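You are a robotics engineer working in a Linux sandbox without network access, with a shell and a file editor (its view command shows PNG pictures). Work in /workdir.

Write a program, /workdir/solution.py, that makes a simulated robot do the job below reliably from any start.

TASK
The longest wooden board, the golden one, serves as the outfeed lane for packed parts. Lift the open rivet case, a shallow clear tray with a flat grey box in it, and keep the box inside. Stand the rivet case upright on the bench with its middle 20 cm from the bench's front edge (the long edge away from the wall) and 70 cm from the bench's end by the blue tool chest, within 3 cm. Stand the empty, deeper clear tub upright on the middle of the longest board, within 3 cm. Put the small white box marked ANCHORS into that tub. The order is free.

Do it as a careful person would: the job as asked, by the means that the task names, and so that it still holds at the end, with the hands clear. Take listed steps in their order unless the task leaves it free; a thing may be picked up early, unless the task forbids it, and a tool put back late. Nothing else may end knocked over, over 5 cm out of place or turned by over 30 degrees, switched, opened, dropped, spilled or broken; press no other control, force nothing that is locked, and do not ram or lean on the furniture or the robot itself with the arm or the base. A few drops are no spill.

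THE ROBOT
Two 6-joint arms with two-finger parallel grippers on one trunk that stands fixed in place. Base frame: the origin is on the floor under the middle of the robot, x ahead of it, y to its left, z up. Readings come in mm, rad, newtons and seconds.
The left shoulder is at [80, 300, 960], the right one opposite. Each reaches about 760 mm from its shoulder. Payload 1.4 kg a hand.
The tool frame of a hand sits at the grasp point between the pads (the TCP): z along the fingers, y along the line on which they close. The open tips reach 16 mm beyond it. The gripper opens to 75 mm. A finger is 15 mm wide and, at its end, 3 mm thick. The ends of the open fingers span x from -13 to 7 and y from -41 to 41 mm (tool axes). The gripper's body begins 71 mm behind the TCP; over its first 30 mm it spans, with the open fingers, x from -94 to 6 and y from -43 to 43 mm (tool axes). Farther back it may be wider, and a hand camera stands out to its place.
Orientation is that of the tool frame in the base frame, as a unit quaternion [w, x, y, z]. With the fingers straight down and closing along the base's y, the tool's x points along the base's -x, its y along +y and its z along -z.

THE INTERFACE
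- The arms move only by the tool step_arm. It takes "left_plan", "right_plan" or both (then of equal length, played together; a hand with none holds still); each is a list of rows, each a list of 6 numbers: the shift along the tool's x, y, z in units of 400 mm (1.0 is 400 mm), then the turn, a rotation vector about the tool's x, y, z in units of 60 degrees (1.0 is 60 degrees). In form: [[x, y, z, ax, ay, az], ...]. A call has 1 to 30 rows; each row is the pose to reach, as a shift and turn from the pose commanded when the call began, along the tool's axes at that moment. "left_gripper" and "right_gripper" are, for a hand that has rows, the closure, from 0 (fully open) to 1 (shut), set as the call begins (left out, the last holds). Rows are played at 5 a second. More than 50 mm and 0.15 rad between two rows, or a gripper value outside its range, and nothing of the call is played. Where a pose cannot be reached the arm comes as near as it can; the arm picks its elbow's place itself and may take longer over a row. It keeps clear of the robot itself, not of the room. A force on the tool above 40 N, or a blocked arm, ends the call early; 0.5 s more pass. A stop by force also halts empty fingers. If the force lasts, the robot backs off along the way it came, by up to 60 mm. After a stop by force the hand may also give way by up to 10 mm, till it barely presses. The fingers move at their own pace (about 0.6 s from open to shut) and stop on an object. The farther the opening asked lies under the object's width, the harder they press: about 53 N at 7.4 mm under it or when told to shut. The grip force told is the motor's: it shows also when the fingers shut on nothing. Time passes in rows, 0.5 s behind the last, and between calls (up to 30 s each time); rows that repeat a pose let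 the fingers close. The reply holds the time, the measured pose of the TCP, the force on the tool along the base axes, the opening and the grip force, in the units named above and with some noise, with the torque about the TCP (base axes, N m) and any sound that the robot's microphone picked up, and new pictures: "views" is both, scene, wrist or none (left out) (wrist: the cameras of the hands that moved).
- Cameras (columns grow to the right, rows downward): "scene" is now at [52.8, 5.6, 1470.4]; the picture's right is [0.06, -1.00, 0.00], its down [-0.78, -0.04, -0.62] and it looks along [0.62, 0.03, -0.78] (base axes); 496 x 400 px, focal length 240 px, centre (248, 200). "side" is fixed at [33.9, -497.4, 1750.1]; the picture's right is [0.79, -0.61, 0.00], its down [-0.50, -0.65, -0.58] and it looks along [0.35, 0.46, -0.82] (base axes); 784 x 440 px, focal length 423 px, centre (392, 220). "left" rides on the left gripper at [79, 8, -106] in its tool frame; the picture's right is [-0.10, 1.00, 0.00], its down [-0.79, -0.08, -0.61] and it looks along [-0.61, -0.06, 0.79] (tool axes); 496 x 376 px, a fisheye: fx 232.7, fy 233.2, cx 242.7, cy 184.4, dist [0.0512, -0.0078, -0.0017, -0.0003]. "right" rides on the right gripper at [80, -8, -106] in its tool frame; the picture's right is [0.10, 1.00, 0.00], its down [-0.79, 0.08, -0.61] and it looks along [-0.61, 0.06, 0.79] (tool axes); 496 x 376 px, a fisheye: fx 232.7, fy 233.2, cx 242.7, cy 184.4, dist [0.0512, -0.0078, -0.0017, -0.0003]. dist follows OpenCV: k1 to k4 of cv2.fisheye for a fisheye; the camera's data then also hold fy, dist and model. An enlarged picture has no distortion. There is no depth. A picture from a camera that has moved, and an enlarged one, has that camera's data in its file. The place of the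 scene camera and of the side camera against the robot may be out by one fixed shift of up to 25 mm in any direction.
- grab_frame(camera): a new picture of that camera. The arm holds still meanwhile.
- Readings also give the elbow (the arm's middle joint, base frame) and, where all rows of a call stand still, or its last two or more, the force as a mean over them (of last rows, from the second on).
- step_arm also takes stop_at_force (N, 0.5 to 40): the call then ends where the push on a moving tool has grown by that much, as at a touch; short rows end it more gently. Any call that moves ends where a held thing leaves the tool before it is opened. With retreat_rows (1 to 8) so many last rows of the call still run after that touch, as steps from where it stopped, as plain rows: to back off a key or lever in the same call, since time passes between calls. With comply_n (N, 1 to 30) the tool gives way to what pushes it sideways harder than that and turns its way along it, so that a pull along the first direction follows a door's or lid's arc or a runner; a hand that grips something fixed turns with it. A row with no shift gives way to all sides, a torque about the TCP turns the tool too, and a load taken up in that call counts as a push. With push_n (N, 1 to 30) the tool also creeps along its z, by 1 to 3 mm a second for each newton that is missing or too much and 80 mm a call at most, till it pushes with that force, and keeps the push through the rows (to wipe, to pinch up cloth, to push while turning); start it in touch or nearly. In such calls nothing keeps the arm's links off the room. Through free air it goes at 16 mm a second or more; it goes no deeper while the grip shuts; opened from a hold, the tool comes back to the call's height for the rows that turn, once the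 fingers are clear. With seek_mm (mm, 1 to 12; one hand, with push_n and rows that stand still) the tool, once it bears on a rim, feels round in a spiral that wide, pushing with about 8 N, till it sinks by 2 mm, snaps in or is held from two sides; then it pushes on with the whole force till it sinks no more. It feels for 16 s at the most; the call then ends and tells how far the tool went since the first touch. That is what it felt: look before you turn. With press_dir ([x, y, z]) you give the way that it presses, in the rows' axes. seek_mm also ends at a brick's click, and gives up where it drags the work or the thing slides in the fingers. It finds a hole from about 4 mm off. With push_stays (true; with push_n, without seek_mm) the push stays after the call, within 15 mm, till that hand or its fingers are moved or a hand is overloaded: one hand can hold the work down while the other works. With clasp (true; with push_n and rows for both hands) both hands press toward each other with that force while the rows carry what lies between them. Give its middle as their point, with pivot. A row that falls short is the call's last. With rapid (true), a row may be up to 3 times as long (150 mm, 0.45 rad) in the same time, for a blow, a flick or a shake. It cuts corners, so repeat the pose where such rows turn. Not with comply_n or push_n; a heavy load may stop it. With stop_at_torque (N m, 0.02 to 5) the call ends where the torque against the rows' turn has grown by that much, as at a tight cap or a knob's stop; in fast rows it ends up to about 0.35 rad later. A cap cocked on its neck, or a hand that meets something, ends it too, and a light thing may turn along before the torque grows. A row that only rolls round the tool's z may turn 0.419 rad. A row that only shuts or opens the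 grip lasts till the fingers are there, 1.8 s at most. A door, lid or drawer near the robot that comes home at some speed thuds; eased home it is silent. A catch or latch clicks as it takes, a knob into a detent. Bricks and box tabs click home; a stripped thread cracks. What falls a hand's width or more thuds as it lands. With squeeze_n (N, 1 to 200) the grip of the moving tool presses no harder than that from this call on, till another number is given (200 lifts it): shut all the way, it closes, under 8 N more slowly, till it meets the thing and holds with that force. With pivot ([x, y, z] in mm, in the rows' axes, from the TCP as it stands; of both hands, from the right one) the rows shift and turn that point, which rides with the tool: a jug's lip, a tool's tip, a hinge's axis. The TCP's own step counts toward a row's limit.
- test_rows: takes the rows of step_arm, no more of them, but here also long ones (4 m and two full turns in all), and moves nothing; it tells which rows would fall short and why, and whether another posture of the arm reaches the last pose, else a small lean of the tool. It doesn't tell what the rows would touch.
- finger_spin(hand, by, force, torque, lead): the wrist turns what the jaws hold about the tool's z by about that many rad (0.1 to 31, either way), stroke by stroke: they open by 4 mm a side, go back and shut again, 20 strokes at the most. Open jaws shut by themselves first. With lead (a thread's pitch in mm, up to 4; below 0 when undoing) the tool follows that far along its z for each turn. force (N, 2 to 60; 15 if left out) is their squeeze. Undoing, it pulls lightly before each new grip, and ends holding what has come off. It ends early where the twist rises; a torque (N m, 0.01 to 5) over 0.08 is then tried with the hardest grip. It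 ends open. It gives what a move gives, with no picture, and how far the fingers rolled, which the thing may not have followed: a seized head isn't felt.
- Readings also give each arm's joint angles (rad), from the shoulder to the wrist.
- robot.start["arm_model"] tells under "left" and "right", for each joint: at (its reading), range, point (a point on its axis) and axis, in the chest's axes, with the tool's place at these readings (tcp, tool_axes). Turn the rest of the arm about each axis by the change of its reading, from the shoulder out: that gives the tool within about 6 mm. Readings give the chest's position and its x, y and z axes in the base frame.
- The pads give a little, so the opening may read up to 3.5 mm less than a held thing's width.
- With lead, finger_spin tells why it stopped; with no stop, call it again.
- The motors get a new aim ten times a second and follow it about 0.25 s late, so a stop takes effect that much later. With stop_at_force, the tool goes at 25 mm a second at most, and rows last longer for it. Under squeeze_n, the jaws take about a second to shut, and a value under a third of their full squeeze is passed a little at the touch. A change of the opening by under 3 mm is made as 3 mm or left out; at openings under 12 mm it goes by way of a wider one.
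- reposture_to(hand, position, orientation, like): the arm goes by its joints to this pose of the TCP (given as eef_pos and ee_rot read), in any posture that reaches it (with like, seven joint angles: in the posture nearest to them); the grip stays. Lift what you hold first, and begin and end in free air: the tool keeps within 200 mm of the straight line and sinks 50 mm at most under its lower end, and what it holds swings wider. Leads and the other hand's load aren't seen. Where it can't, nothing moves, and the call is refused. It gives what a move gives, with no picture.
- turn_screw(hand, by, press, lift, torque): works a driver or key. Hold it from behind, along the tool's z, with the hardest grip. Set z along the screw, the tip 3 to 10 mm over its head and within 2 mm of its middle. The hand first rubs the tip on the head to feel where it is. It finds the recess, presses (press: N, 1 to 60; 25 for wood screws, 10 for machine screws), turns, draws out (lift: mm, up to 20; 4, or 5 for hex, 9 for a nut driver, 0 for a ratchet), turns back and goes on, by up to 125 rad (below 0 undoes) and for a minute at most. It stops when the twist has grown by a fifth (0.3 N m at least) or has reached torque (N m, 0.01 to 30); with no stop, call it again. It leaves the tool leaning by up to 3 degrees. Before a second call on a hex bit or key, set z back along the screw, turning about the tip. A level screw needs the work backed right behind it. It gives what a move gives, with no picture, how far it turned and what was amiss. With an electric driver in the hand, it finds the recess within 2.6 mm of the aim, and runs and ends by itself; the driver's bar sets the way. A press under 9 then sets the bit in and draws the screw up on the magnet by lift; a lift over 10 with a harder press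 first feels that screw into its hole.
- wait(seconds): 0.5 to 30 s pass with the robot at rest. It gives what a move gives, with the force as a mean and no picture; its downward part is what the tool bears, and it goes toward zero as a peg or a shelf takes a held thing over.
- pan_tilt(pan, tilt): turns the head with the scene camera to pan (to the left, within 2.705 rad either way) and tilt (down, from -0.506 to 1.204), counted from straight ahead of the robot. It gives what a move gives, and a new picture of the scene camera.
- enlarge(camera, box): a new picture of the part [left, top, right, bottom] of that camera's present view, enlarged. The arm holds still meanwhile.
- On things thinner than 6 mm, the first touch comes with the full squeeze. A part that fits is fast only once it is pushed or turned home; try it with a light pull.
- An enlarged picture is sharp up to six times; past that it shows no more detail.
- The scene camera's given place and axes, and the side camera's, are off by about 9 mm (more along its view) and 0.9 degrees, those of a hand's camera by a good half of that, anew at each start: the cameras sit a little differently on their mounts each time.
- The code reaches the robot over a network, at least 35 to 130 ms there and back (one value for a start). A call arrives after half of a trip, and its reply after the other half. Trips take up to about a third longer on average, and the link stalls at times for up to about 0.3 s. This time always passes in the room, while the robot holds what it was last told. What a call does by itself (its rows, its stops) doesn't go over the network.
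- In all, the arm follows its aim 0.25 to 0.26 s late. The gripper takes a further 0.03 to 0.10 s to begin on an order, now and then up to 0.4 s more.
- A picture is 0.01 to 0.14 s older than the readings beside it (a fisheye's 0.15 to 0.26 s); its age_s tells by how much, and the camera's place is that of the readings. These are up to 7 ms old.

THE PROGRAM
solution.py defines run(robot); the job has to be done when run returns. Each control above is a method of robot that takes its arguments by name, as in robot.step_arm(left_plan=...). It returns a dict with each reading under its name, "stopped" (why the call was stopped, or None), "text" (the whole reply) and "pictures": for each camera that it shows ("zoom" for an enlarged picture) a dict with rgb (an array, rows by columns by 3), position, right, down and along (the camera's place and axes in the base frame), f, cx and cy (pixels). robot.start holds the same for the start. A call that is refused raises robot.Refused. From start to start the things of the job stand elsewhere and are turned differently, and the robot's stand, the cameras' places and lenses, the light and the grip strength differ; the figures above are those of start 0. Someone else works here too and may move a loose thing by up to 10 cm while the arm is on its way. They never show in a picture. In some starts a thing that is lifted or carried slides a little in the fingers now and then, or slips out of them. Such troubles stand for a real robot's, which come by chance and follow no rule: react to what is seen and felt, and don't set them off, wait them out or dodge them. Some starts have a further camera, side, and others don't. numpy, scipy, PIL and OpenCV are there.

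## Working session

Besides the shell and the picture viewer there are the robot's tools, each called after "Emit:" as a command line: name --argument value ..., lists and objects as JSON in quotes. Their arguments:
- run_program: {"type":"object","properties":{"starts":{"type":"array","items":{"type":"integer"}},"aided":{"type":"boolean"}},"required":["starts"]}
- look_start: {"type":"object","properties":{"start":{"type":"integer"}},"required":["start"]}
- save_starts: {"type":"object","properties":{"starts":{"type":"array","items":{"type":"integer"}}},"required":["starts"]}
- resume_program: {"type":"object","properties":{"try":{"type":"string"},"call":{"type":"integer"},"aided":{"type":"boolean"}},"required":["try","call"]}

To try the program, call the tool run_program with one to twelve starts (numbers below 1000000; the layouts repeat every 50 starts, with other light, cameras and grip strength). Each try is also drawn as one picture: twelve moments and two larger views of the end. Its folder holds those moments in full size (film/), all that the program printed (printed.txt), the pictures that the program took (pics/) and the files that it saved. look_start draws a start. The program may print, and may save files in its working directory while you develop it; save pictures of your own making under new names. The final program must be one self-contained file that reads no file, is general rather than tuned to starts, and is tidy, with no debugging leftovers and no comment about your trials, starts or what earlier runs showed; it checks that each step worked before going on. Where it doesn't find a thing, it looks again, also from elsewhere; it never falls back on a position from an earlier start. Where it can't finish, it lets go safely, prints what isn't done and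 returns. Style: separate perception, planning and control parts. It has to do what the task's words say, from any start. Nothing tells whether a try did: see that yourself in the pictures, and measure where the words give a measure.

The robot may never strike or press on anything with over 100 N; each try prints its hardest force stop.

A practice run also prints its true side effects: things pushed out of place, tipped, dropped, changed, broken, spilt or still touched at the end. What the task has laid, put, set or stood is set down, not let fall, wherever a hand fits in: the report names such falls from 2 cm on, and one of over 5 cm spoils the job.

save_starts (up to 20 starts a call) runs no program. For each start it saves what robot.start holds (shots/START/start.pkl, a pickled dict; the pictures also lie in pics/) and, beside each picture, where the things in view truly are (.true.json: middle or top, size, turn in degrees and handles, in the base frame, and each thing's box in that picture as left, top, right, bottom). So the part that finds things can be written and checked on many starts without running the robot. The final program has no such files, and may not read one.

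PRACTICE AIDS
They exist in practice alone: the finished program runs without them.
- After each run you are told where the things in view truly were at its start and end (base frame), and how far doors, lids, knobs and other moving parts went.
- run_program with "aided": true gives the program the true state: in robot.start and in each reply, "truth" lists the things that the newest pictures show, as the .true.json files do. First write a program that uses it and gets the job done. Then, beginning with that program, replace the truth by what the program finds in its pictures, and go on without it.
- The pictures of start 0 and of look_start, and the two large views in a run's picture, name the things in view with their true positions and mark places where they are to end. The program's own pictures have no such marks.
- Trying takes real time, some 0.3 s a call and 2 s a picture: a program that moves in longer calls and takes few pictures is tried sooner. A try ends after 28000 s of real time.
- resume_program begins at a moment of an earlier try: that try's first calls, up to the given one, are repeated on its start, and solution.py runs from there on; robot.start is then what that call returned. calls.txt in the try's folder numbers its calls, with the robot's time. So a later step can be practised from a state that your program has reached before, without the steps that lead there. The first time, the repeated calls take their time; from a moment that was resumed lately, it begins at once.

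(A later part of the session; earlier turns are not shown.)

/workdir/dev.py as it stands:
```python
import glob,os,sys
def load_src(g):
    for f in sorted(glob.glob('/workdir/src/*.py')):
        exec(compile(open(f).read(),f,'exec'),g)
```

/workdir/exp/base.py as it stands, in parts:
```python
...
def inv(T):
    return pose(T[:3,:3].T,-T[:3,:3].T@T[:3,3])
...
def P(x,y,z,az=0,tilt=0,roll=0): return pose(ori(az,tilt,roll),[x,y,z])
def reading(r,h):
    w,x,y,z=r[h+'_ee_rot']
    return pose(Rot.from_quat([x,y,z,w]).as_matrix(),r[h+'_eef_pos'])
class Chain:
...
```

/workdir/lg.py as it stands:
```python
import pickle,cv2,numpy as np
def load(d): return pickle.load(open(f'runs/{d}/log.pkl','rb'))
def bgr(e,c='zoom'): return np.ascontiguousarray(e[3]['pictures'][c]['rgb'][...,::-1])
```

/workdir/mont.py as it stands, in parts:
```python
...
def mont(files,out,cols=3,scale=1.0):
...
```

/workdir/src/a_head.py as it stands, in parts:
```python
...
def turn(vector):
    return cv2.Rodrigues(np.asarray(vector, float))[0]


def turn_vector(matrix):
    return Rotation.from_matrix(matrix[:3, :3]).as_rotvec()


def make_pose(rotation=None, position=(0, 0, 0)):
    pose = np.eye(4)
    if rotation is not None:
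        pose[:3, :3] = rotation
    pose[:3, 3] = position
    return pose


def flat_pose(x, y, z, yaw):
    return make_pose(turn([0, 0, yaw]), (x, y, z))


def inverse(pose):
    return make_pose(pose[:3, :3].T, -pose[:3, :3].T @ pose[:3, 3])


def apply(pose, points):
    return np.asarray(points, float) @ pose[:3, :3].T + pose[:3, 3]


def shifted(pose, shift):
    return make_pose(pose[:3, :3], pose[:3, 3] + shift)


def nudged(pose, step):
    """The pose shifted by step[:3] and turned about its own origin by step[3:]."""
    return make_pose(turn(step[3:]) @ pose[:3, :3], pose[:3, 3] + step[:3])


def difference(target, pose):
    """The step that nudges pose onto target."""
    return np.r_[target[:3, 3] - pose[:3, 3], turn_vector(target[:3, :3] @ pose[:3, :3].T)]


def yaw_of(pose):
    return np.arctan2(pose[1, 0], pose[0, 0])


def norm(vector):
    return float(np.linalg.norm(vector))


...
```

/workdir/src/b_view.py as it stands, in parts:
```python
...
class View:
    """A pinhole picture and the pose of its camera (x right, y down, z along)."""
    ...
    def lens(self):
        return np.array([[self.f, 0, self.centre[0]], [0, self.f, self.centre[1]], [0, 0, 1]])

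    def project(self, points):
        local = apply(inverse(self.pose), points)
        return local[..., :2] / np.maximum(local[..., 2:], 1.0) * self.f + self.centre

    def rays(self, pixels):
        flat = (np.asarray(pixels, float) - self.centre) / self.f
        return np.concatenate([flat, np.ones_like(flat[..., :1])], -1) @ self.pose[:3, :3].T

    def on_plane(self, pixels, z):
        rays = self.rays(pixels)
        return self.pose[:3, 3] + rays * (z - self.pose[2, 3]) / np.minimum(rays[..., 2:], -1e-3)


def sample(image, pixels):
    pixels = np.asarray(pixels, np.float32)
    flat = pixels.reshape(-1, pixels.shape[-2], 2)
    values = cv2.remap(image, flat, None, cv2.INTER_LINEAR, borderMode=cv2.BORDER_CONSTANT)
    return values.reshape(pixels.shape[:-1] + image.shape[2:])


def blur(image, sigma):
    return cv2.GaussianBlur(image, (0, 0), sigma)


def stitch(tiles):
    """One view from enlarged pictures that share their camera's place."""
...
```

View /workdir/view/a.png

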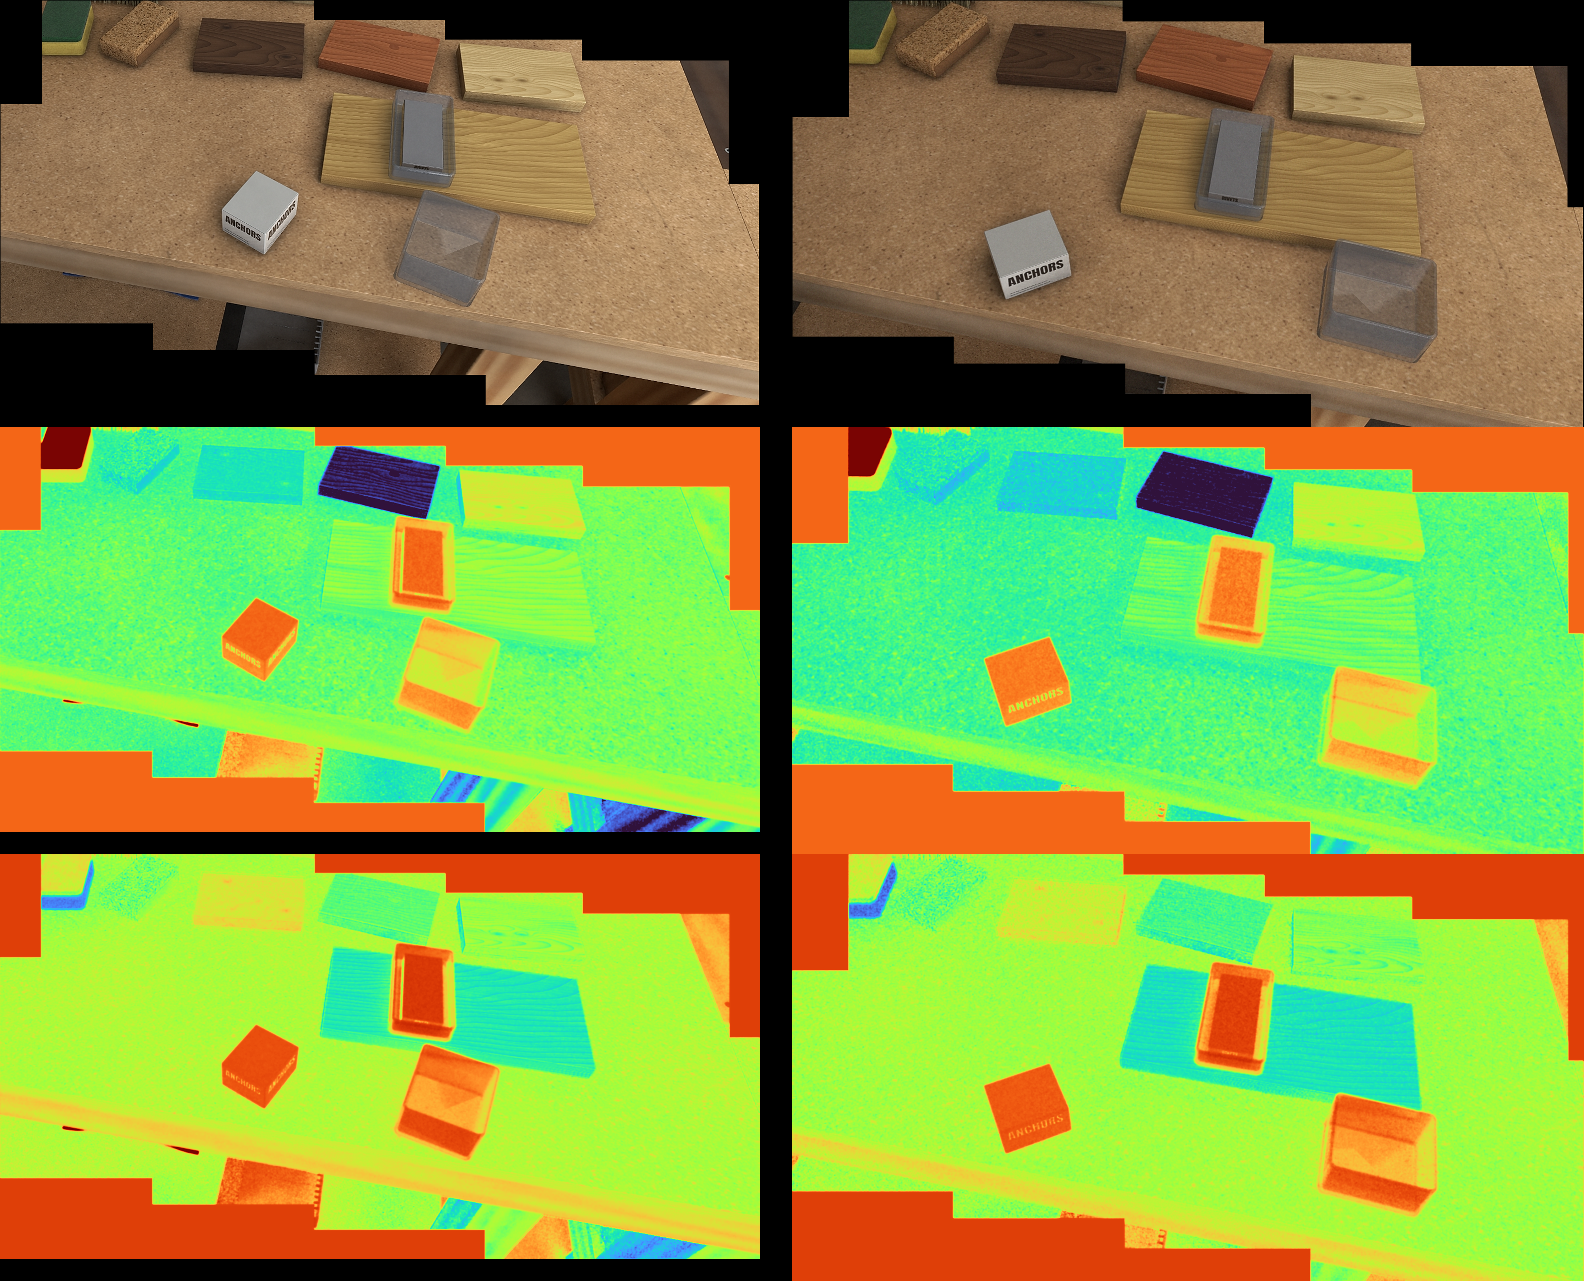

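```bash
cd /workdir && cat > src/c_fit.py <<'E'


@dataclass
class Tones:
    """Colour ratios that hardly change with shade: wood is low in blue, white and clear things are not."""
    blue: np.ndarray
    green: np.ndarray
    light: np.ndarray

    @staticmethod
    def of(view, sigma=0.8):
        log = np.log(blur(view.rgb.astype(np.float32), sigma) + 6)
        return Tones(log[..., 2] - log[..., 1], log[..., 1] - log[..., 0], log[..., 1])


def silhouette(view, shape, pose, spacing):
    """Points on the shape's outline as the view sees it (in the shape's frame), and their outward normals."""
    vertices = shape.vertices()
    pixels = view.project(apply(pose, vertices))
    hull = cv2.convexHull(pixels.astype(np.float32), clockwise=False, returnPoints=False).ravel()
    points, normals = [np.zeros((0, 3))], [np.zeros((0, 2))]
    for i, j in zip(hull, np.roll(hull, -1)):
        along = pixels[j] - pixels[i]
        count = min(int(norm(along) / spacing), 80)
        if count and norm(vertices[j] - vertices[i]) > 2 * shape.radius:
            share = (np.arange(count)[:, None] + 1.0) / (count + 1)
            points.append(vertices[i] + share * (vertices[j] - vertices[i]))
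            normals.append(np.tile([along[1], -along[0]], (count, 1)) / norm(along))
    return np.vstack(points), np.vstack(normals)


def cross_sections(image, pixels, normals, offsets, smear=(-1.5, 0.0, 1.5)):
    """The image along each normal, averaged a little sideways."""
    tangents = normals[:, ::-1] * [1, -1]
    return np.mean([sample(image, (pixels + side * tangents)[:, None] + offsets[:, None] * normals[:, None])
                    for side in smear], 0)


def find_steps(field, valid, pixels, normals, reach, least):
    """How far out along each normal the field drops, and whether it does so clearly."""
    offsets = np.arange(-reach - 3, reach + 3.01, 0.5)
    profile = cross_sections(field, pixels, normals, offsets)
    seen = cross_sections(valid.astype(np.float32), pixels, normals, offsets) > 0.99
    drop = profile[:, :-8] + profile[:, 2:-6] - profile[:, 6:-2] - profile[:, 8:]
    drop = np.where(seen[:, :-8] & seen[:, 8:], drop / 2, 0)
    middle = offsets[4:-4]
    rank = drop * (1 - 0.4 * (middle / reach) ** 2)
    best = np.clip(rank[:, 2:-2].argmax(1) + 2, 2, len(middle) - 3)
    rows = np.arange(len(pixels))
    left, peak, right = drop[rows, best - 2], drop[rows, best], drop[rows, best + 2]
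    fine = np.clip(0.5 * (left - right) / np.minimum(left - 2 * peak + right, -1e-6), -1, 1)
    return middle[best] + fine, peak > least, seen[:, len(offsets) // 2 - 5:len(offsets) // 2 + 6].all(1)


@dataclass
class Fit:
    pose: np.ndarray
    support: float
    seen: float


ON_PLANE = np.array([30, 30, 0, 0, 0, 0.5])


def fit_outline(view, field, shape, pose, freedom=ON_PLANE, reaches=(10, 6, 3, 3), least=0.06):
    """Moves a shape till its outline lies on the field's edges; freedom is the doubt in each of its six axes."""
    free = np.flatnonzero(freedom)
    basis = np.eye(6)[free] * np.asarray(freedom, float)[free, None]
    origin, amounts = pose, np.zeros(len(free))
    support = share_seen = 0.0
    for reach in reaches:
        points, normals = silhouette(view, shape, pose, 4)
        if len(points) < 12:
            return Fit(pose, 0.0, 0.0)
        pixels = view.project(apply(pose, points))
        offsets, clear, seen = find_steps(field, view.valid, pixels, normals, reach, least)
        if clear.sum() < 10:
            return Fit(pose, 0.0, float(seen.mean()))
        edges = (pixels + offsets[:, None] * normals)[clear]

        def misses(values):
            moved = view.project(apply(nudged(origin, values @ basis), points[clear]))
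            return np.r_[((moved - edges) * normals[clear]).sum(1), values]

        result = least_squares(misses, amounts, loss="cauchy", f_scale=max(0.6, reach / 5), diff_step=None, max_nfev=12)
        amounts, pose = result.x, nudged(origin, result.x @ basis)
        support = (np.abs(result.fun[:len(edges)]) < 1.5).sum() / max(seen.sum(), len(edges))
        share_seen = seen.mean()
    return Fit(pose, float(support), float(share_seen))


class Chart:
    """A view redrawn on a level plane: columns run along x, rows along y."""

    def __init__(self, view, z, low, high, scale):
        self.z, self.low, self.scale = z, np.asarray(low, float), scale
        xs, ys = np.meshgrid(np.arange(low[0], high[0], scale), np.arange(low[1], high[1], scale))
        self.points = np.dstack([xs, ys, np.full_like(xs, z, float)])
        self.pixels = view.project(self.points).astype(np.float32)
        self.valid = self.draw(view.valid.astype(np.float32)) > 0.99

    def draw(self, image):
        return cv2.remap(image, self.pixels, None, cv2.INTER_LINEAR, borderMode=cv2.BORDER_CONSTANT)

    def cells(self, points):
        return (np.asarray(points)[..., :2] - self.low) / self.scale


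def spot_board(view, rough_z):
    """The pose of the long golden board, its height included, from its colour and size."""
    tones = Tones.of(view, 0.6)
    chart = Chart(view, rough_z, (250, -650), (1000, 650), 5)
    blue, green = chart.draw(tones.blue), chart.draw(tones.green)
    wood = chart.valid & (blue < -0.12) & (green < -0.05)
    if wood.sum() < 2000:
        return None
    golden = np.clip((np.median(blue[wood]) - blue - 0.04) / 0.1, 0, 1) * (green > np.median(green[wood]) - 0.06)
    golden = (golden * chart.valid).astype(np.float32)
    best = (0.0, None, None, None)
    for yaw, scale in itertools.product(np.radians(np.arange(0, 180, 6)), (0.9, 1.0, 1.1)):
        kernel = np.zeros((2, 91, 91), np.uint8)
        for layer, rim in zip(kernel, (0, 40)):
            size = (np.array([BOARD.length, BOARD.width]) * scale + rim) / chart.scale
            cv2.fillConvexPoly(layer, np.rint(cv2.boxPoints(((45, 45), size, np.degrees(yaw)))).astype(np.int32), 1)
        inside, ring = kernel[0].astype(np.float32), (kernel[1] - kernel[0]).astype(np.float32)
        score = cv2.filter2D(golden, -1, inside / inside.sum() - ring / ring.sum(), borderType=cv2.BORDER_CONSTANT)
        _, value, _, (column, row) = cv2.minMaxLoc(score)
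        if value > best[0]:
            best = (value, chart.points[row, column], yaw, scale)
    value, middle, yaw, scale = best
    if value < 0.3:
        return None
    eye = view.pose[:3, 3]
    pose = flat_pose(*(eye + (middle - eye) / scale - [0, 0, BOARD.height / 2]), yaw)
    fit = fit_outline(view, -tones.blue, BOARD, pose, [60, 60, 60, 0, 0, 0.3], (6, 4, 3, 2), 0.05)
    return fit.pose if fit.support > 0.45 else None


def level_on_board(view, board):
    """The correction that makes the head camera see the board lie level, and the board's pose after it."""
    fit = fit_outline(view, -Tones.of(view).blue, BOARD, board, [60, 60, 60, 0.06, 0.06, 0.3], (16, 10, 5, 3, 3), 0.07)
    lean = np.cross(fit.pose[:3, 2], [0, 0, 1])
    eye = view.pose[:3, 3]
    correction = make_pose(turn(lean), eye - turn(lean) @ eye)
    board = correction @ fit.pose
    return correction, replace(fit, pose=flat_pose(*board[:3, 3], yaw_of(board)))
E
cat > t2.py <<'E'
from lg import *;from mont import mont
import json,time
import dev;dev.load_src(globals())
np.set_printoptions(precision=2,suppress=True)
for s in range(20):
    st=pickle.load(open(f'shots/{s}/start.pkl','rb'))
    T={t['name']:t for t in json.load(open(f'shots/{s}/pics/000_scene.true.json'))['things']}
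    t=time.time();b=spot_board(View.of(st['pictures']['scene']),960-30)
    print(s,None if b is None else (b[:3,3]-T['oak sign board']['centre']+[0,0,9],round(np.degrees(yaw_of(b)),1)),round(time.time()-t,2))
for d in ('003_start2','003_start0'):
    L=load(d)
    base=View.of([e for e in L if e[0]=='pan'][0][3]['pictures']['scene'])
    b=spot_board(base,930)
    V=stitch([View.of(e[3]['pictures']['zoom']) for e in L if e[0]=='tile'])
    C,fit=level_on_board(V,b)
    print(b[:3,3],fit.pose[:3,3],np.degrees(yaw_of(fit.pose)),np.degrees(turn_vector(C)),fit.support,fit.seen)
E
python3 t2.py
```

```text
0 (array([-20.91,   4.18,  -4.2 ]), np.float64(90.4)) 0.24
1 (array([ -7.55, -11.17, -12.  ]), np.float64(90.1)) 0.23
2 (array([  5.26, -10.91,  -0.78]), np.float64(90.3)) 0.22
3 (array([ 2.63, 10.54, -9.23]), np.float64(88.1)) 0.22
4 (array([-12.88,  -2.36, -10.25]), np.float64(90.0)) 0.23
5 (array([  2.39,  12.24, -14.57]), np.float64(90.3)) 0.22
6 (array([ 9.99, -3.46,  0.35]), np.float64(90.8)) 0.23
7 (array([11.44, 30.2 , 10.88]), np.float64(90.5)) 0.22
8 (array([-14.28,   3.68,   4.47]), np.float64(90.4)) 0.22
9 (array([-0.03, 22.39, -6.66]), np.float64(90.1)) 0.22
10 (array([-19.59,  -1.46,  -0.98]), np.float64(90.0)) 0.23
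11 (array([-0.67, -0.53, -2.43]), np.float64(90.2)) 0.21
12 (array([  3.57, -12.56, -17.11]), np.float64(90.9)) 0.22
13 (array([-1.49,  1.82, 14.81]), np.float64(90.4)) 0.22
14 (array([-11.15,  14.33,   7.04]), np.float64(90.0)) 0.22
15 (array([-5.67, 23.97, -4.43]), np.float64(88.6)) 0.22
16 (array([ 6.48, 15.76,  5.58]), np.float64(89.8)) 0.23
17 (array([ 4.17, -0.92, -3.79]), np.float64(90.7)) 0.23
18 (array([ -9.86,   1.14, -23.22]), np.float64(90.5)) 0.23
19 (array([-3.66,  0.5 , -3.  ]), np.float64(90.3)) 0.22
[ 594.02 -129.74  922.6 ] [ 593.11 -132.63  910.46] 89.81938363476714 [0.09 0.58 0.  ] 0.7732793522267206 1.0
[515.75 -25.87 918.04] [521.39 -30.58 919.32] 89.65977575811445 [-0.32 -0.52  0.  ] 0.7307692307692307 1.0
```

```bash
cd /workdir && cat > t3.py <<'E'
from lg import *;from mont import mont
import json,time
import dev;dev.load_src(globals())
import matplotlib
E
python3 t3.py; cat > t3.py <<'E'
from lg import *;from mont import mont
import json,time
import dev;dev.load_src(globals())
np.set_printoptions(precision=3,suppress=True,linewidth=200)
out=[]
for d in ('003_start2','003_start0'):
    L=load(d)
    T={t['name']:t for t in L[0][3]['truth']}
    base=View.of([e for e in L if e[0]=='pan'][0][3]['pictures']['scene'])
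    b=spot_board(base,930)
    V=stitch([View.of(e[3]['pictures']['zoom']) for e in L if e[0]=='tile'])
    C,fit=level_on_board(V,b)
    # move world so that the board is at its true pose
    Wt=flat_pose(*T['oak sign board']['centre'][:2],920,np.pi/2)@inverse(fit.pose)@C
    V.pose=Wt@V.pose;base.pose=Wt@base.pose
    bx,by,_=T['oak sign board']['centre']
    t=Tones.of(V)
    ch=Chart(V,920,(bx-260,by-250),(bx-160,by+400),2)
    for f in (t.blue,t.green,t.light):
        p=np.nanmedian(np.where(ch.valid,ch.draw(f),np.nan),0);print(p[10:36])
    print(ch.points[0,10:36,0]-bx)
    tb=Tones.of(base,.5)
    ch=Chart(base,920,(bx-160,by+900),(bx+300,by+980),4)
    print(np.nanmedian(np.where(ch.valid,ch.draw(tb.blue),np.nan),1));print(ch.points[:,0,1]-by)
    im=V.rgb[...,::-1].copy();g=cv2.cvtColor(np.clip((t.blue+.7)*300,0,255).astype(np.uint8),cv2.COLOR_GRAY2BGR)
    for n,sh,dy in (('rivet case',CASE,90),('wall anchor tub',TUB,0),('box of anchors',BOX,0)):
        o=T[n];P=flat_pose(*o['centre'][:2],o['foot_top_z'][0],np.radians(o['yaw']+dy))
        f=fit_outline(V,t.blue,sh,P)
        print(n,f.pose[:3,3]-P[:3,3],np.degrees(yaw_of(f.pose)-yaw_of(P)),f.support,f.seen)
        c=V.project(apply(P,[0,0,sh.height/2])).astype(int)
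        for I in (im,g):
            crop=cv2.resize(I[c[1]-110:c[1]+110,c[0]-110:c[0]+110],None,fx=2.4,fy=2.4,interpolation=cv2.INTER_CUBIC)
            if I is g:
                pts,_=silhouette(V,sh,P,6)
                for u in (V.project(apply(P,pts))-(c-110)+.5)*2.4-.5: cv2.circle(crop,tuple(np.rint(u).astype(int)),1,(0,0,255),-1)
            out.append(crop)
mont([out[i] for i in (0,2,4,1,3,5)],'view/a.png',3,1)
E
python3 t3.py
```

```text
[-0.209 -0.218 -0.227 -0.226 -0.224 -0.222 -0.221 -0.216 -0.22  -0.224 -0.228 -0.24  -0.248 -0.264 -0.279 -0.279 -0.277 -0.281 -0.309 -0.311 -0.309 -0.312 -0.31  -0.31  -0.311 -0.311]
[-0.171 -0.171 -0.18  -0.182 -0.179 -0.175 -0.178 -0.176 -0.177 -0.18  -0.183 -0.191 -0.198 -0.201 -0.205 -0.202 -0.2   -0.201 -0.217 -0.22  -0.218 -0.22  -0.22  -0.223 -0.222 -0.22 ]
[4.758 4.772 4.784 4.797 4.784 4.777 4.767 4.768 4.765 4.762 4.765 4.752 4.749 4.827 4.883 4.897 4.908 4.936 4.933 4.913 4.915 4.907 4.901 4.891 4.892 4.891]
[-240. -238. -236. -234. -232. -230. -228. -226. -224. -222. -220. -218. -216. -214. -212. -210. -208. -206. -204. -202. -200. -198. -196. -194. -192. -190.]
[-0.316 -0.318 -0.319 -0.317 -0.317 -0.316 -0.311 -0.29  -0.246 -0.225 -0.23  -0.161 -0.113 -0.094 -0.088 -0.089 -0.093 -0.091 -0.091 -0.091]
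[900. 904. 908. 912. 916. 920. 924. 928. 932. 936. 940. 944. 948. 952. 956. 960. 964. 968. 972. 976.]
rivet case [ 1.174 -1.03   0.   ] -0.21239097282739028 0.8650793650793651 1.0
wall anchor tub [ 1.182 -1.281  0.   ] 0.29999437360463227 0.7066666666666667 1.0
box of anchors [-0.7 -2.   0. ] 1.3467631718694986 0.981651376146789 1.0
[-0.341 -0.34  -0.339 -0.334 -0.243 -0.24  -0.238 -0.24  -0.241 -0.242 -0.238 -0.237 -0.239 -0.246 -0.278 -0.298 -0.293 -0.302 -0.327 -0.331 -0.331 -0.33  -0.331 -0.332 -0.332 -0.33 ]
[-0.278 -0.277 -0.273 -0.277 -0.203 -0.202 -0.198 -0.2   -0.203 -0.2   -0.2   -0.198 -0.199 -0.204 -0.218 -0.224 -0.221 -0.224 -0.237 -0.24  -0.243 -0.243 -0.244 -0.243 -0.246 -0.245]
[4.292 4.292 4.288 4.271 4.474 4.516 4.57  4.579 4.6   4.633 4.65  4.657 4.665 4.648 4.722 4.786 4.813 4.82  4.837 4.817 4.814 4.813 4.814 4.81  4.809 4.814]
[-240. -238. -236. -234. -232. -230. -228. -226. -224. -222. -220. -218. -216. -214. -212. -210. -208. -206. -204. -202. -200. -198. -196. -194. -192. -190.]
[-0.335 -0.336 -0.336 -0.337 -0.335 -0.336 -0.334 -0.321 -0.293 -0.262 -0.253 -0.255 -0.205 -0.141 -0.115 -0.102 -0.087 -0.064 -0.047 -0.04 ]
[900. 904. 908. 912. 916. 920. 924. 928. 932. 936. 940. 944. 948. 952. 956. 960. 964. 968. 972. 976.]
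rivet case [ 1.256 -0.797  0.   ] -0.013852726852830887 0.7902097902097902 1.0
wall anchor tub [1.196 0.088 0.   ] -0.4829596843809081 0.5485714285714286 1.0
box of anchors [-0.342 -1.444  0.   ] 0.09096620691414994 1.0 1.0Traceback (most recent call last):
  File "/workdir/t3.py", line 4, in <module>
    import matplotlib
ModuleNotFoundError: No module named 'matplotlib'
```

View /workdir/view/a.png

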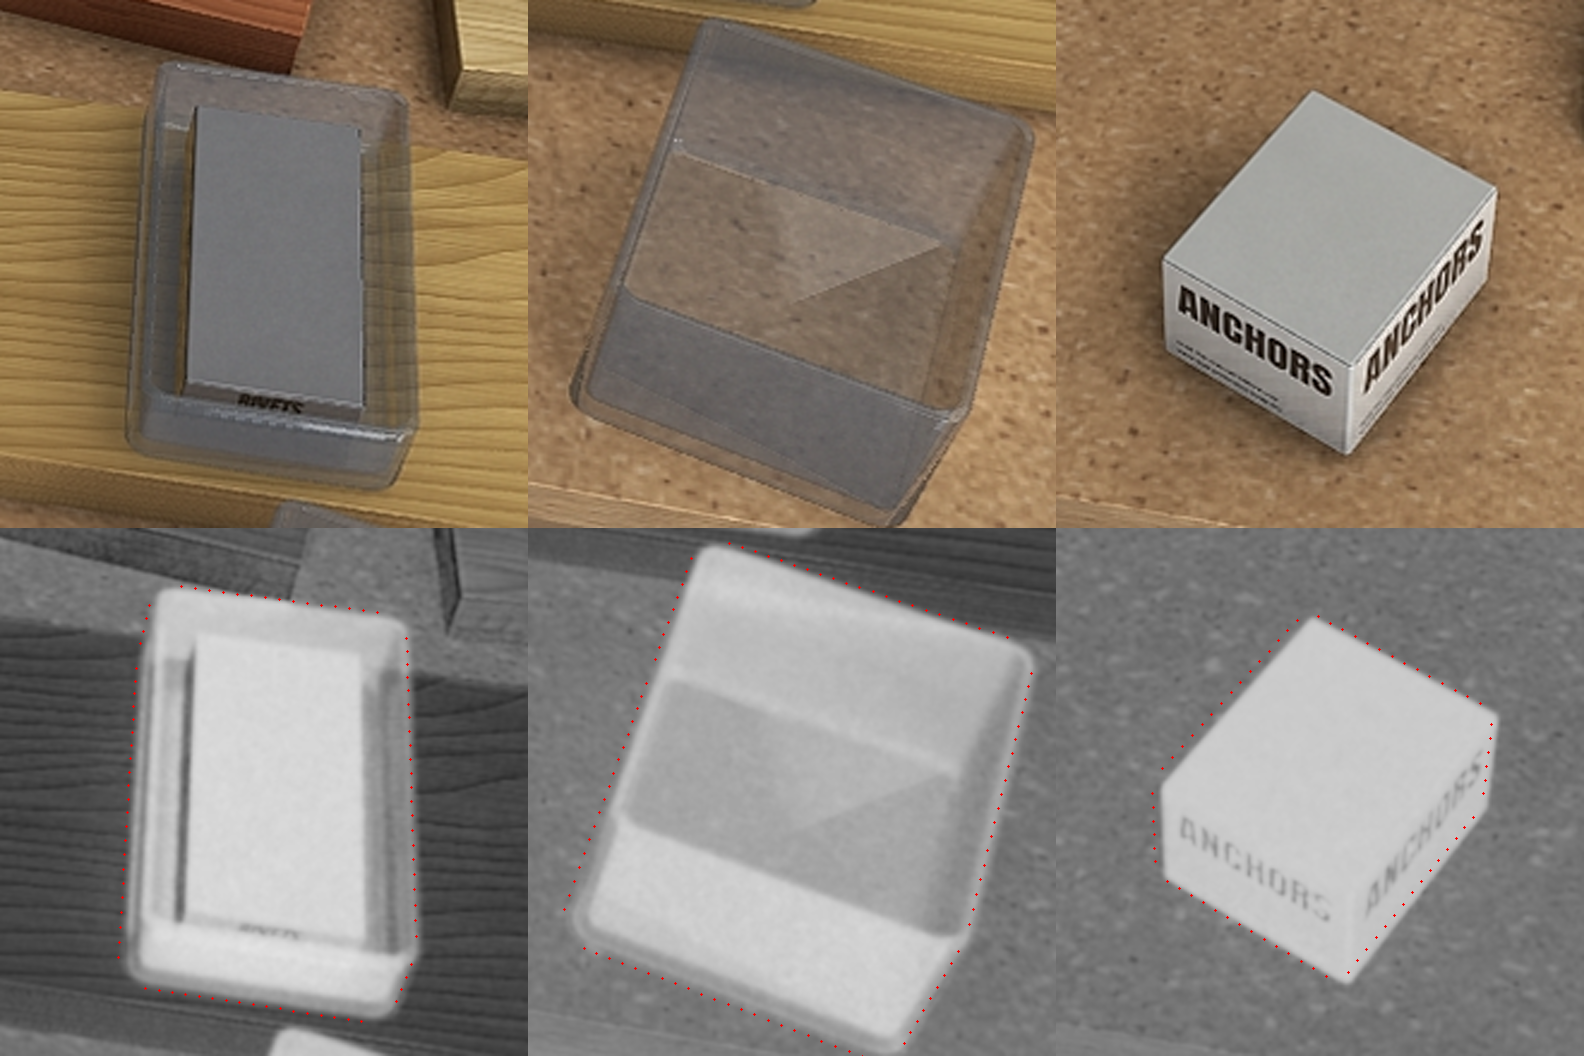

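```bash
cd /workdir && cat > src/d_locate.py <<'E'


def wood_level(tones, view, z):
    """The usual blue and green ratio of the bench top in this view."""
    width, height = view.size
    grid = np.dstack(np.meshgrid(np.arange(0, width, 4), np.arange(0, height, 4)))
    spots = view.on_plane(grid, z)
    blue, green = tones.blue[::4, ::4], tones.green[::4, ::4]
    use = (view.valid[::4, ::4] > 0) & (view.rays(grid)[..., 2] < -0.1) & (blue < -0.15) & (green < -0.08)
    use &= np.linalg.norm(spots - view.pose[:3, 3], axis=-1) < 1000
    if use.sum() < 50:
        return -0.3, -0.22
    counts, bins = np.histogram(blue[use], np.arange(-0.9, -0.1, 0.01))
    counts = np.convolve(counts, np.ones(5), "same")
    peaks = [k for k in range(1, len(counts) - 1) if counts[k] >= max(counts[k - 1], counts[k + 1], 0.3 * counts.max())]
    level = bins[max(peaks, default=counts.argmax())] + 0.005
    near = use & (np.abs(blue - level) < 0.05)
    return float(np.median(blue[near])), float(np.median(green[near]))


def bare_wood(tones, view, z):
    blue, green = wood_level(tones, view, z)
    like = (np.abs(blur(tones.blue, 1.5) - blue) < 0.065) & (np.abs(blur(tones.green, 1.5) - green) < 0.065)
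    return (like & (view.valid > 0)).astype(np.float32)


def speckle(light, mask):
    """The fine grain of a charted surface, with shade and masked parts taken out."""
    weight = mask.astype(np.float32)
    fine = blur(light * weight, 1.0) / np.maximum(blur(weight, 1.0), 1e-3)
    broad = blur(light * weight, 5.0) / np.maximum(blur(weight, 5.0), 1e-3)
    return (fine - broad) * weight


class SpeckleMap:
    """The grain of the bare bench top, by which a hand camera tells where it truly is."""
    SCALE = 0.8
    HALF = 16

    def __init__(self, z, low, high):
        self.z, self.low, self.high = z, np.asarray(low, float), np.asarray(high, float)
        self.grain = self.known = None

    def charted(self, view, wood, light):
        chart = Chart(view, self.z, self.low, self.high, self.SCALE)
        mask = cv2.erode((chart.draw(wood) > 0.9).astype(np.uint8), np.ones((5, 5), np.uint8)) > 0
        return chart, speckle(chart.draw(light), mask), mask

    def add(self, view, on_bench):
        tones = Tones.of(view, 0.5)
        chart, grain, mask = self.charted(view, bare_wood(tones, view, self.z), tones.light)
        mask &= on_bench(chart.points)
        if self.grain is None:
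            self.grain, self.known = grain * mask, mask
        else:
            self.grain = np.where(self.known, self.grain, grain * mask)
            self.known = self.known | mask

    def matches(self, view, wood, light, reach):
        """Pixels of the view and the bench points that look like them."""
        chart, grain, mask = self.charted(view, wood, light)
        half, reach = self.HALF, int(reach / self.SCALE)
        filled = cv2.boxFilter(mask.astype(np.float32), -1, (2 * half + 1,) * 2, borderType=cv2.BORDER_CONSTANT)
        distance = np.linalg.norm(chart.points[::half, ::half] - view.pose[:3, 3], axis=-1)
        coarseness = distance ** 2 / (view.f * (view.pose[2, 3] - self.z))
        rows, columns = np.nonzero((filled[::half, ::half] > 0.8) & (coarseness < 4.5))
        order = np.argsort(coarseness[rows, columns])[:480]
        order = order[::max(1, len(order) // (80 if reach > 20 else 240))]
        padded = np.pad(self.grain, reach + half)
        pixels, points = [], []
        for row, column in zip(rows[order] * half, columns[order] * half):
            patch = grain[max(row - half, 0):row + half + 1, max(column - half, 0):column + half + 1]
            if patch.shape != (2 * half + 1,) * 2:
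                continue
            window = padded[row:row + 2 * (reach + half) + 1, column:column + 2 * (reach + half) + 1]
            energy = cv2.matchTemplate(window ** 2, np.ones_like(patch), cv2.TM_CCORR)
            score = cv2.matchTemplate(window, patch, cv2.TM_CCORR) / (np.sqrt(np.abs(energy) + 0.05) * norm(patch) + 1e-9)
            _, best, _, (u, v) = cv2.minMaxLoc(score)
            if best < 0.35 or min(u, v) == 0 or max(u, v) == 2 * reach:
                continue
            fine = [0.5 * (a - b) / min(a - 2 * best + b, -1e-6)
                    for a, b in (score[v, [u - 1, u + 1]], score[[v - 1, v + 1], u])]
            pixels.append(chart.pixels[row, column])
            points.append(chart.points[row, column] + np.r_[(np.array([u, v]) + fine - reach) * self.SCALE, 0])
        return np.reshape(pixels, (-1, 2)).astype(float), np.reshape(points, (-1, 3))

    def resect(self, view, pixels, points, slack):
        """The camera pose that most matches agree with, and how many do."""
        if len(pixels) < 12:
            return view.pose, 0
        flat = view.on_plane(pixels, self.z)[:, :2]
        _, agree = cv2.findHomography(flat, points[:, :2], cv2.RANSAC, slack, maxIters=5000, confidence=0.999)
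        if agree is None or agree.sum() < 10:
            return view.pose, 0
        agree = agree.ravel() > 0
        doubt = np.array([30, 30, 30, 0.1, 0.1, 0.1])

        def misses(values):
            moved = replace(view, pose=nudged(view.pose, values * doubt))
            return np.r_[(moved.project(points[agree]) - pixels[agree]).ravel(), values]

        result = least_squares(misses, np.zeros(6), loss="soft_l1", f_scale=0.7)
        close = np.hypot(*result.fun[:-6].reshape(-1, 2).T) < 1.5 * slack
        return nudged(view.pose, result.x * doubt), int(close.sum())

    def locate(self, view, reach):
        """The true pose of a camera that is thought to be at view.pose, or None."""
        tones = Tones.of(view, 0.5)
        wood = bare_wood(tones, view, self.z)
        for lift in (0, 20, -20) if reach > 15 else (0,):
            trial = replace(view, pose=shifted(view.pose, [0, 0, lift]))
            for span, slack in ((reach, 2.0), (8, 1.2), (3, 0.8)):
                pose, count = self.resect(trial, *self.matches(trial, wood, tones.light, span), slack)
                trial = replace(trial, pose=pose)
                if count < 12:
                    break
            if count >= 30:
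                print('   locate', lift, count) if DEBUG else None
                return trial.pose
        return None
E
cat > t4.py <<'E'
from lg import *;from mont import mont
import json,time
DEBUG=False
import dev;dev.load_src(globals())
np.set_printoptions(precision=1,suppress=True,linewidth=200)
out=[]
for d in ('003_start2','003_start0'):
    L=load(d)
    T={t['name']:t for t in L[0][3]['truth']}
    base=View.of([e for e in L if e[0]=='pan'][0][3]['pictures']['scene'])
    b=spot_board(base,930)
    V=stitch([View.of(e[3]['pictures']['zoom']) for e in L if e[0]=='tile'])
    C,fit=level_on_board(V,b)
    Wt=flat_pose(*T['oak sign board']['centre'][:2],920,np.pi/2)@inverse(fit.pose)@C
    V.pose=Wt@V.pose
    bx,by,_=T['oak sign board']['centre']
    M=SpeckleMap(920,(bx-210,by-300),(bx+150,by+500));M.add(V,lambda p:p[...,0]>bx-203)
    cv2.imwrite('view/map.png',np.clip(M.grain*1200+128,0,255).astype(np.uint8).T[::-1,::-1])
    for e in L:
        if e[0]!='wide':continue
        W=View.of(e[3]['pictures']['zoom']);t=time.time()
        P=M.locate(W,50)
        if P is None: print('fail');continue
        st=e[3]['state'];w,x,y,z=st[e[1]+'_ee_rot'];H=make_pose(Rotation.from_quat([x,y,z,w]).as_matrix(),st[e[1]+'_eef_pos'])
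        Ht=P@inverse(W.pose)@H
        dd=difference(Ht,H)
        W2=replace(W,pose=P);tn=Tones.of(W2);s=''
        for n,sh,dy in (('rivet case',CASE,90),('box of anchors',BOX,0)):
            o=T[n];Q=flat_pose(*o['centre'][:2],o['foot_top_z'][0],np.radians(o['yaw']+dy))
            f=fit_outline(W2,tn.blue,sh,Q)
            if f.seen>.9: s+=f' {n[:3]} {(f.pose[:3,3]-Q[:3,3])[:2]} {f.support:.2f}'
        print(e[1],H[:3,3].round(),'cam',difference(P,W.pose)[:3],'tcp',dd[:3],'rot',np.degrees(dd[3:]),round(time.time()-t,1),s)
E
python3 t4.py
```

```text
right [ 464. -172. 1080.] cam [-8.2 11.4 -1.9] tcp [-5.3 11.9  5.3] rot [ 3.3 -3.1 -1.1] 0.6  riv [ 1.8 -0.3] 0.74
right [ 471. -169. 1025.] cam [-7.5 11.2 -1.2] tcp [-4.6 11.8  6. ] rot [ 3.3 -3.1 -1.1] 0.5  riv [10.2  4.2] 0.42
right [ 458. -170. 1021.] cam [-9.  12.1 -3.2] tcp [-4.5 13.1  3.3] rot [ 2.9 -3.2 -1.5] 0.6  riv [8.1 3.5] 0.51
right [ 460. -169. 1016.] cam [-14.7   8.5  -3. ] tcp [-10.    9.5   3.7] rot [ 2.6 -2.2 -1.5] 0.4  riv [2.  5.7] 0.59 box [-1.1 -2.2] 1.00
right [ 459. -171. 1022.] cam [-0.3  9.9 -0.1] tcp [ 2.9 10.6  3.4] rot [ 2.9 -4.1 -1.7] 0.4  riv [ 1.5 -1.4] 0.91
right [ 545. -168. 1035.] cam [-7.7 12.2 -0.4] tcp [-6.4 13.   7.3] rot [ 3.5 -3.2 -0.2] 0.3  riv [ 1.1 -1.4] 0.81
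right [ 544. -120. 1026.] cam [-7.6 12.4 -0.2] tcp [-6.8 12.4  7.5] rot [ 3.6 -3.1 -0.4] 0.2  riv [ 1.6 -0.6] 0.86
right [ 545. -119. 1025.] cam [-8.9 13.2 -1.5] tcp [-6.9 14.1  5.8] rot [ 3.5 -3.  -0.6] 0.3  riv [ 1.2 -1. ] 0.94
right [ 490. -118. 1055.] cam [-13.2  11.5  -2. ] tcp [-10.4  12.4   5.4] rot [ 3.1 -2.2 -0.9] 0.4  riv [ 1.4 -0.4] 0.74 box [-0.3 -2.2] 1.00
right [ 473. -166. 1077.] cam [-8.6 13.2 -1.6] tcp [-5.9 14.3  5.8] rot [ 3.4 -3.1 -0.8] 0.6  riv [ 1.7 -0.5] 0.77
left [ 469.  120. 1083.] cam [ -9.  -10.5  -1.4] tcp [-6.3 -8.8  5.4] rot [ 0.1 -3.1  0.7] 0.5  riv [ 2.5 -2.2] 0.95 box [-0.5 -1.9] 1.00
left [ 471.  119. 1027.] cam [ -8.5 -10.5  -1.2] tcp [-5.7 -8.9  5.3] rot [ 0.1 -3.1  0.7] 0.7  riv [ 3.5 -3.1] 0.91 box [-0.4 -2. ] 1.00
left [ 459.  120. 1022.] cam [ -9.7 -11.   -2.6] tcp [-5.2 -9.9  3.4] rot [ 0.4 -3.2  0.3] 0.5  riv [ 3.6 -2.5] 0.77 box [-0.6 -1.9] 1.00
left [ 460.  119. 1015.] cam [-9.9 -9.1  0.3] tcp [-5.3 -7.6  4. ] rot [ 0.6 -3.1  0.5] 0.6  riv [ 4.1 -7.3] 0.52 box [-0.3 -1.7] 0.92
left [ 545.  119. 1035.] cam [ -8.9 -10.9  -0.5] tcp [-7.6 -9.4  6. ] rot [ 0.1 -2.9  0.6] 0.6 
left [ 544.  170. 1015.] cam [-8.3 -9.1  0.4] tcp [-7.3 -6.9  7. ] rot [ 0.2 -2.9  1. ] 0.6 
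left [ 544.  170. 1022.] cam [ -8.8 -10.5  -0.4] tcp [-6.8 -8.8  6.2] rot [ 0.4 -3.   0.6] 0.7 
left [ 492.  169. 1053.] cam [-9.4 -9.1  0.6] tcp [-6.1 -7.2  5.4] rot [ 0.7 -2.9  0.7] 0.5  riv [ 4.5 -7.6] 0.63 box [-0.2 -1.7] 0.92
left [ 470.  121. 1082.] cam [ -8.8 -10.4  -1.2] tcp [-6.1 -8.7  5.5] rot [ 0.1 -3.1  0.8] 0.5  riv [ 2.7 -2.3] 0.97 box [-0.5 -1.9] 1.00
right [ 416.  -70. 1083.] cam [-1.   9.5  2.2] tcp [ 1.2 14.7  9.2] rot [-2.3 -3.5  3.3] 0.7  riv [ 1.6 -0.1] 0.84
right [ 418.  -69. 1028.] cam [-1.1 10.1  2.1] tcp [ 1.3 15.7  9. ] rot [-2.4 -3.4  3.5] 0.5  riv [2.1 0.3] 0.70
right [ 408.  -71. 1023.] cam [-1.   9.7 -1.5] tcp [ 3.1 15.4  5. ] rot [-1.7 -3.6  4.3] 0.7  riv [1.8 3.8] 0.66
right [ 410.  -71. 1017.] cam [-2.4 14.1  2.2] tcp [-2.2 16.7  5.2] rot [-2.2 -4.2  3.8] 0.3  riv [1.8 3.7] 0.49 box [-0.5 -2.3] 0.78
right [ 493.  -70. 1036.] cam [-1.9 10.7  5.3] tcp [-1.2 15.6 11.8] rot [-3.1 -3.1  2.7] 0.3  riv [ 1.2 -0.8] 0.57
right [ 493.  -22. 1020.] cam [-1.8 10.4  5.8] tcp [-1.3 14.5 12.6] rot [-3.  -3.2  2.1] 0.2  riv [ 1.5 -0.5] 0.80
right [ 494.  -20. 1023.] cam [-2.6 11.3  3.3] tcp [-1.  16.4 10.4] rot [-2.7 -3.4  3.1] 0.4  riv [ 1.2 -0.7] 0.82
right [ 443.  -19. 1055.] cam [-1.8 12.1  3.1] tcp [-1.2 15.5  8.3] rot [-2.4 -4.   2.9] 0.4  riv [ 1.4 -0.2] 0.57
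right [ 420.  -67. 1074.] cam [-1.8 10.4  1.6] tcp [ 0.5 16.   8.5] rot [-2.4 -3.4  3.6] 0.6  riv [ 1.6 -0.2] 0.61
left [ 417.  221. 1080.] cam [-1.8 -5.8  0.9] tcp [ 0.9 -4.6  7.2] rot [-1.9 -2.8  1.4] 0.4  riv [ 3.  -2.2] 0.65 box [-0.3 -1.3] 1.00
left [ 422.  219. 1030.] cam [-1.1 -5.9  1.2] tcp [ 1.6 -4.5  7.4] rot [-1.9 -2.8  1.4] 0.4  riv [ 3.9 -3.8] 0.57 box [-0.3 -1.4] 1.00
left [ 409.  220. 1021.] cam [-2.3 -6.6 -2.8] tcp [ 2. -6.  3.] rot [-1.5 -3.   1.4] 0.5  riv [ 3.7 -5.3] 0.49 box [-0.5 -1.4] 1.00
left [ 413.  220. 1019.] cam [-0.2 -1.9  0.4] tcp [ 2.3 -2.   3.5] rot [-2.1 -3.5  1.6] 0.6  box [-0.3 -1.2] 1.00
left [ 411.  221. 1018.] cam [-4.6 -9.  -0.4] tcp [ 0.7 -7.8  4.3] rot [-0.8 -2.6  1.5] 0.6  riv [ 7.4 -8.2] 0.43 box [-0.1 -1.5] 1.00
left [ 494.  220. 1036.] cam [-1.1 -4.9  4.1] tcp [ 0.2 -3.2 10.5] rot [-2.  -2.7  1.1] 0.6 
left [ 495.  272. 1018.] cam [-1.3 -5.   4.7] tcp [-0.3 -3.2 11.5] rot [-1.7 -2.8  1. ] 0.6 
left [ 491.  271. 1020.] cam [-1.3 -5.   2.5] tcp [ 0.7 -3.6  9.1] rot [-1.5 -2.9  1.1] 0.7 
left [ 440.  271. 1054.] cam [-2.8 -6.3  1.7] tcp [ 0.8 -4.5  7.3] rot [-0.7 -2.5  1.3] 0.5  riv [ 4.6 -8.8] 0.55 box [ 0.  -1.4] 1.00
left [ 421.  223. 1076.] cam [-1.5 -5.9  0.8] tcp [ 1.2 -4.6  7.1] rot [-1.9 -2.8  1.4] 0.5  riv [ 2.7 -1.8] 0.67 box [-0.3 -1.3] 1.00
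```

View /workdir/view/map.png

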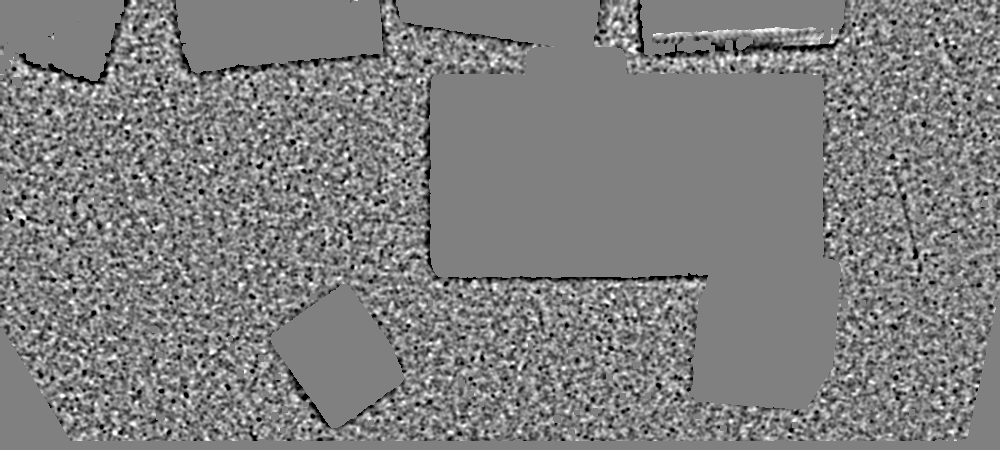

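```bash
cd /workdir && cat > t5.py <<'E'
from lg import *;from mont import mont
DEBUG=False
import dev;dev.load_src(globals())
np.set_printoptions(precision=1,suppress=True,linewidth=200)
out=[]
for d in ('003_start2','003_start0'):
    L=load(d)
    for e in L:
        if not e[0].startswith('fing'):continue
        W=View.of(e[3]['pictures']['zoom'])
        st=e[3]['state'];w,x,y,z=st[e[1]+'_ee_rot'];H=make_pose(Rotation.from_quat([x,y,z,w]).as_matrix(),st[e[1]+'_eef_pos'])
        W.pose=inverse(H)@W.pose
        al=np.array([-.612,0,.791]);C=View(np.zeros((400,800,3),np.uint8),make_pose(np.array([[0,1,0],np.cross(al,[0,1,0]),al]).T,W.pose[:3,3]),1000,np.array([400,250.]),None)
        Hm=C.lens@C.pose[:3,:3].T@W.pose[:3,:3]@np.linalg.inv(W.lens)
        im=cv2.warpPerspective(W.rgb,Hm,(800,400),flags=cv2.INTER_CUBIC)
        im=(255*(im/255.)**.55).astype(np.uint8)[...,::-1].copy()
        wd=st[e[1]+'_grip_width']/2
        for X in ([5,wd,16],[5,-wd,16],[0,wd,0],[0,-wd,0]): cv2.circle(im,tuple(np.rint(C.project(X)).astype(int)),2,(0,0,255),-1)
        if e[0]!='fing_mid':out.append(im)
        print(e[1],wd*2,W.f,W.pose[:3,3])
mont(out,'view/a.png',2,.9)
E
python3 t5.py
```

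```text
right 75.0 497.4 [  80.2   -8.5 -106.1]
right 30.2 497.4 [  80.4   -8.  -105.9]
right 0.0 497.4 [  80.3   -8.1 -106.4]
left 75.0 497.4 [  80.     7.8 -106. ]
left 29.8 497.4 [  80.3    8.1 -106.3]
left 0.0 497.4 [  80.1    8.  -106.4]
right 74.9 497.4 [  80.4   -7.4 -106.1]
right 30.2 497.4 [  80.5   -7.6 -106.3]
right 0.0 497.4 [  80.7   -7.3 -106. ]
left 74.9 497.4 [  79.6    8.3 -106.1]
left 30.0 497.4 [  79.3    8.5 -106.1]
left 0.0 497.4 [  79.4    8.5 -105.9]
```

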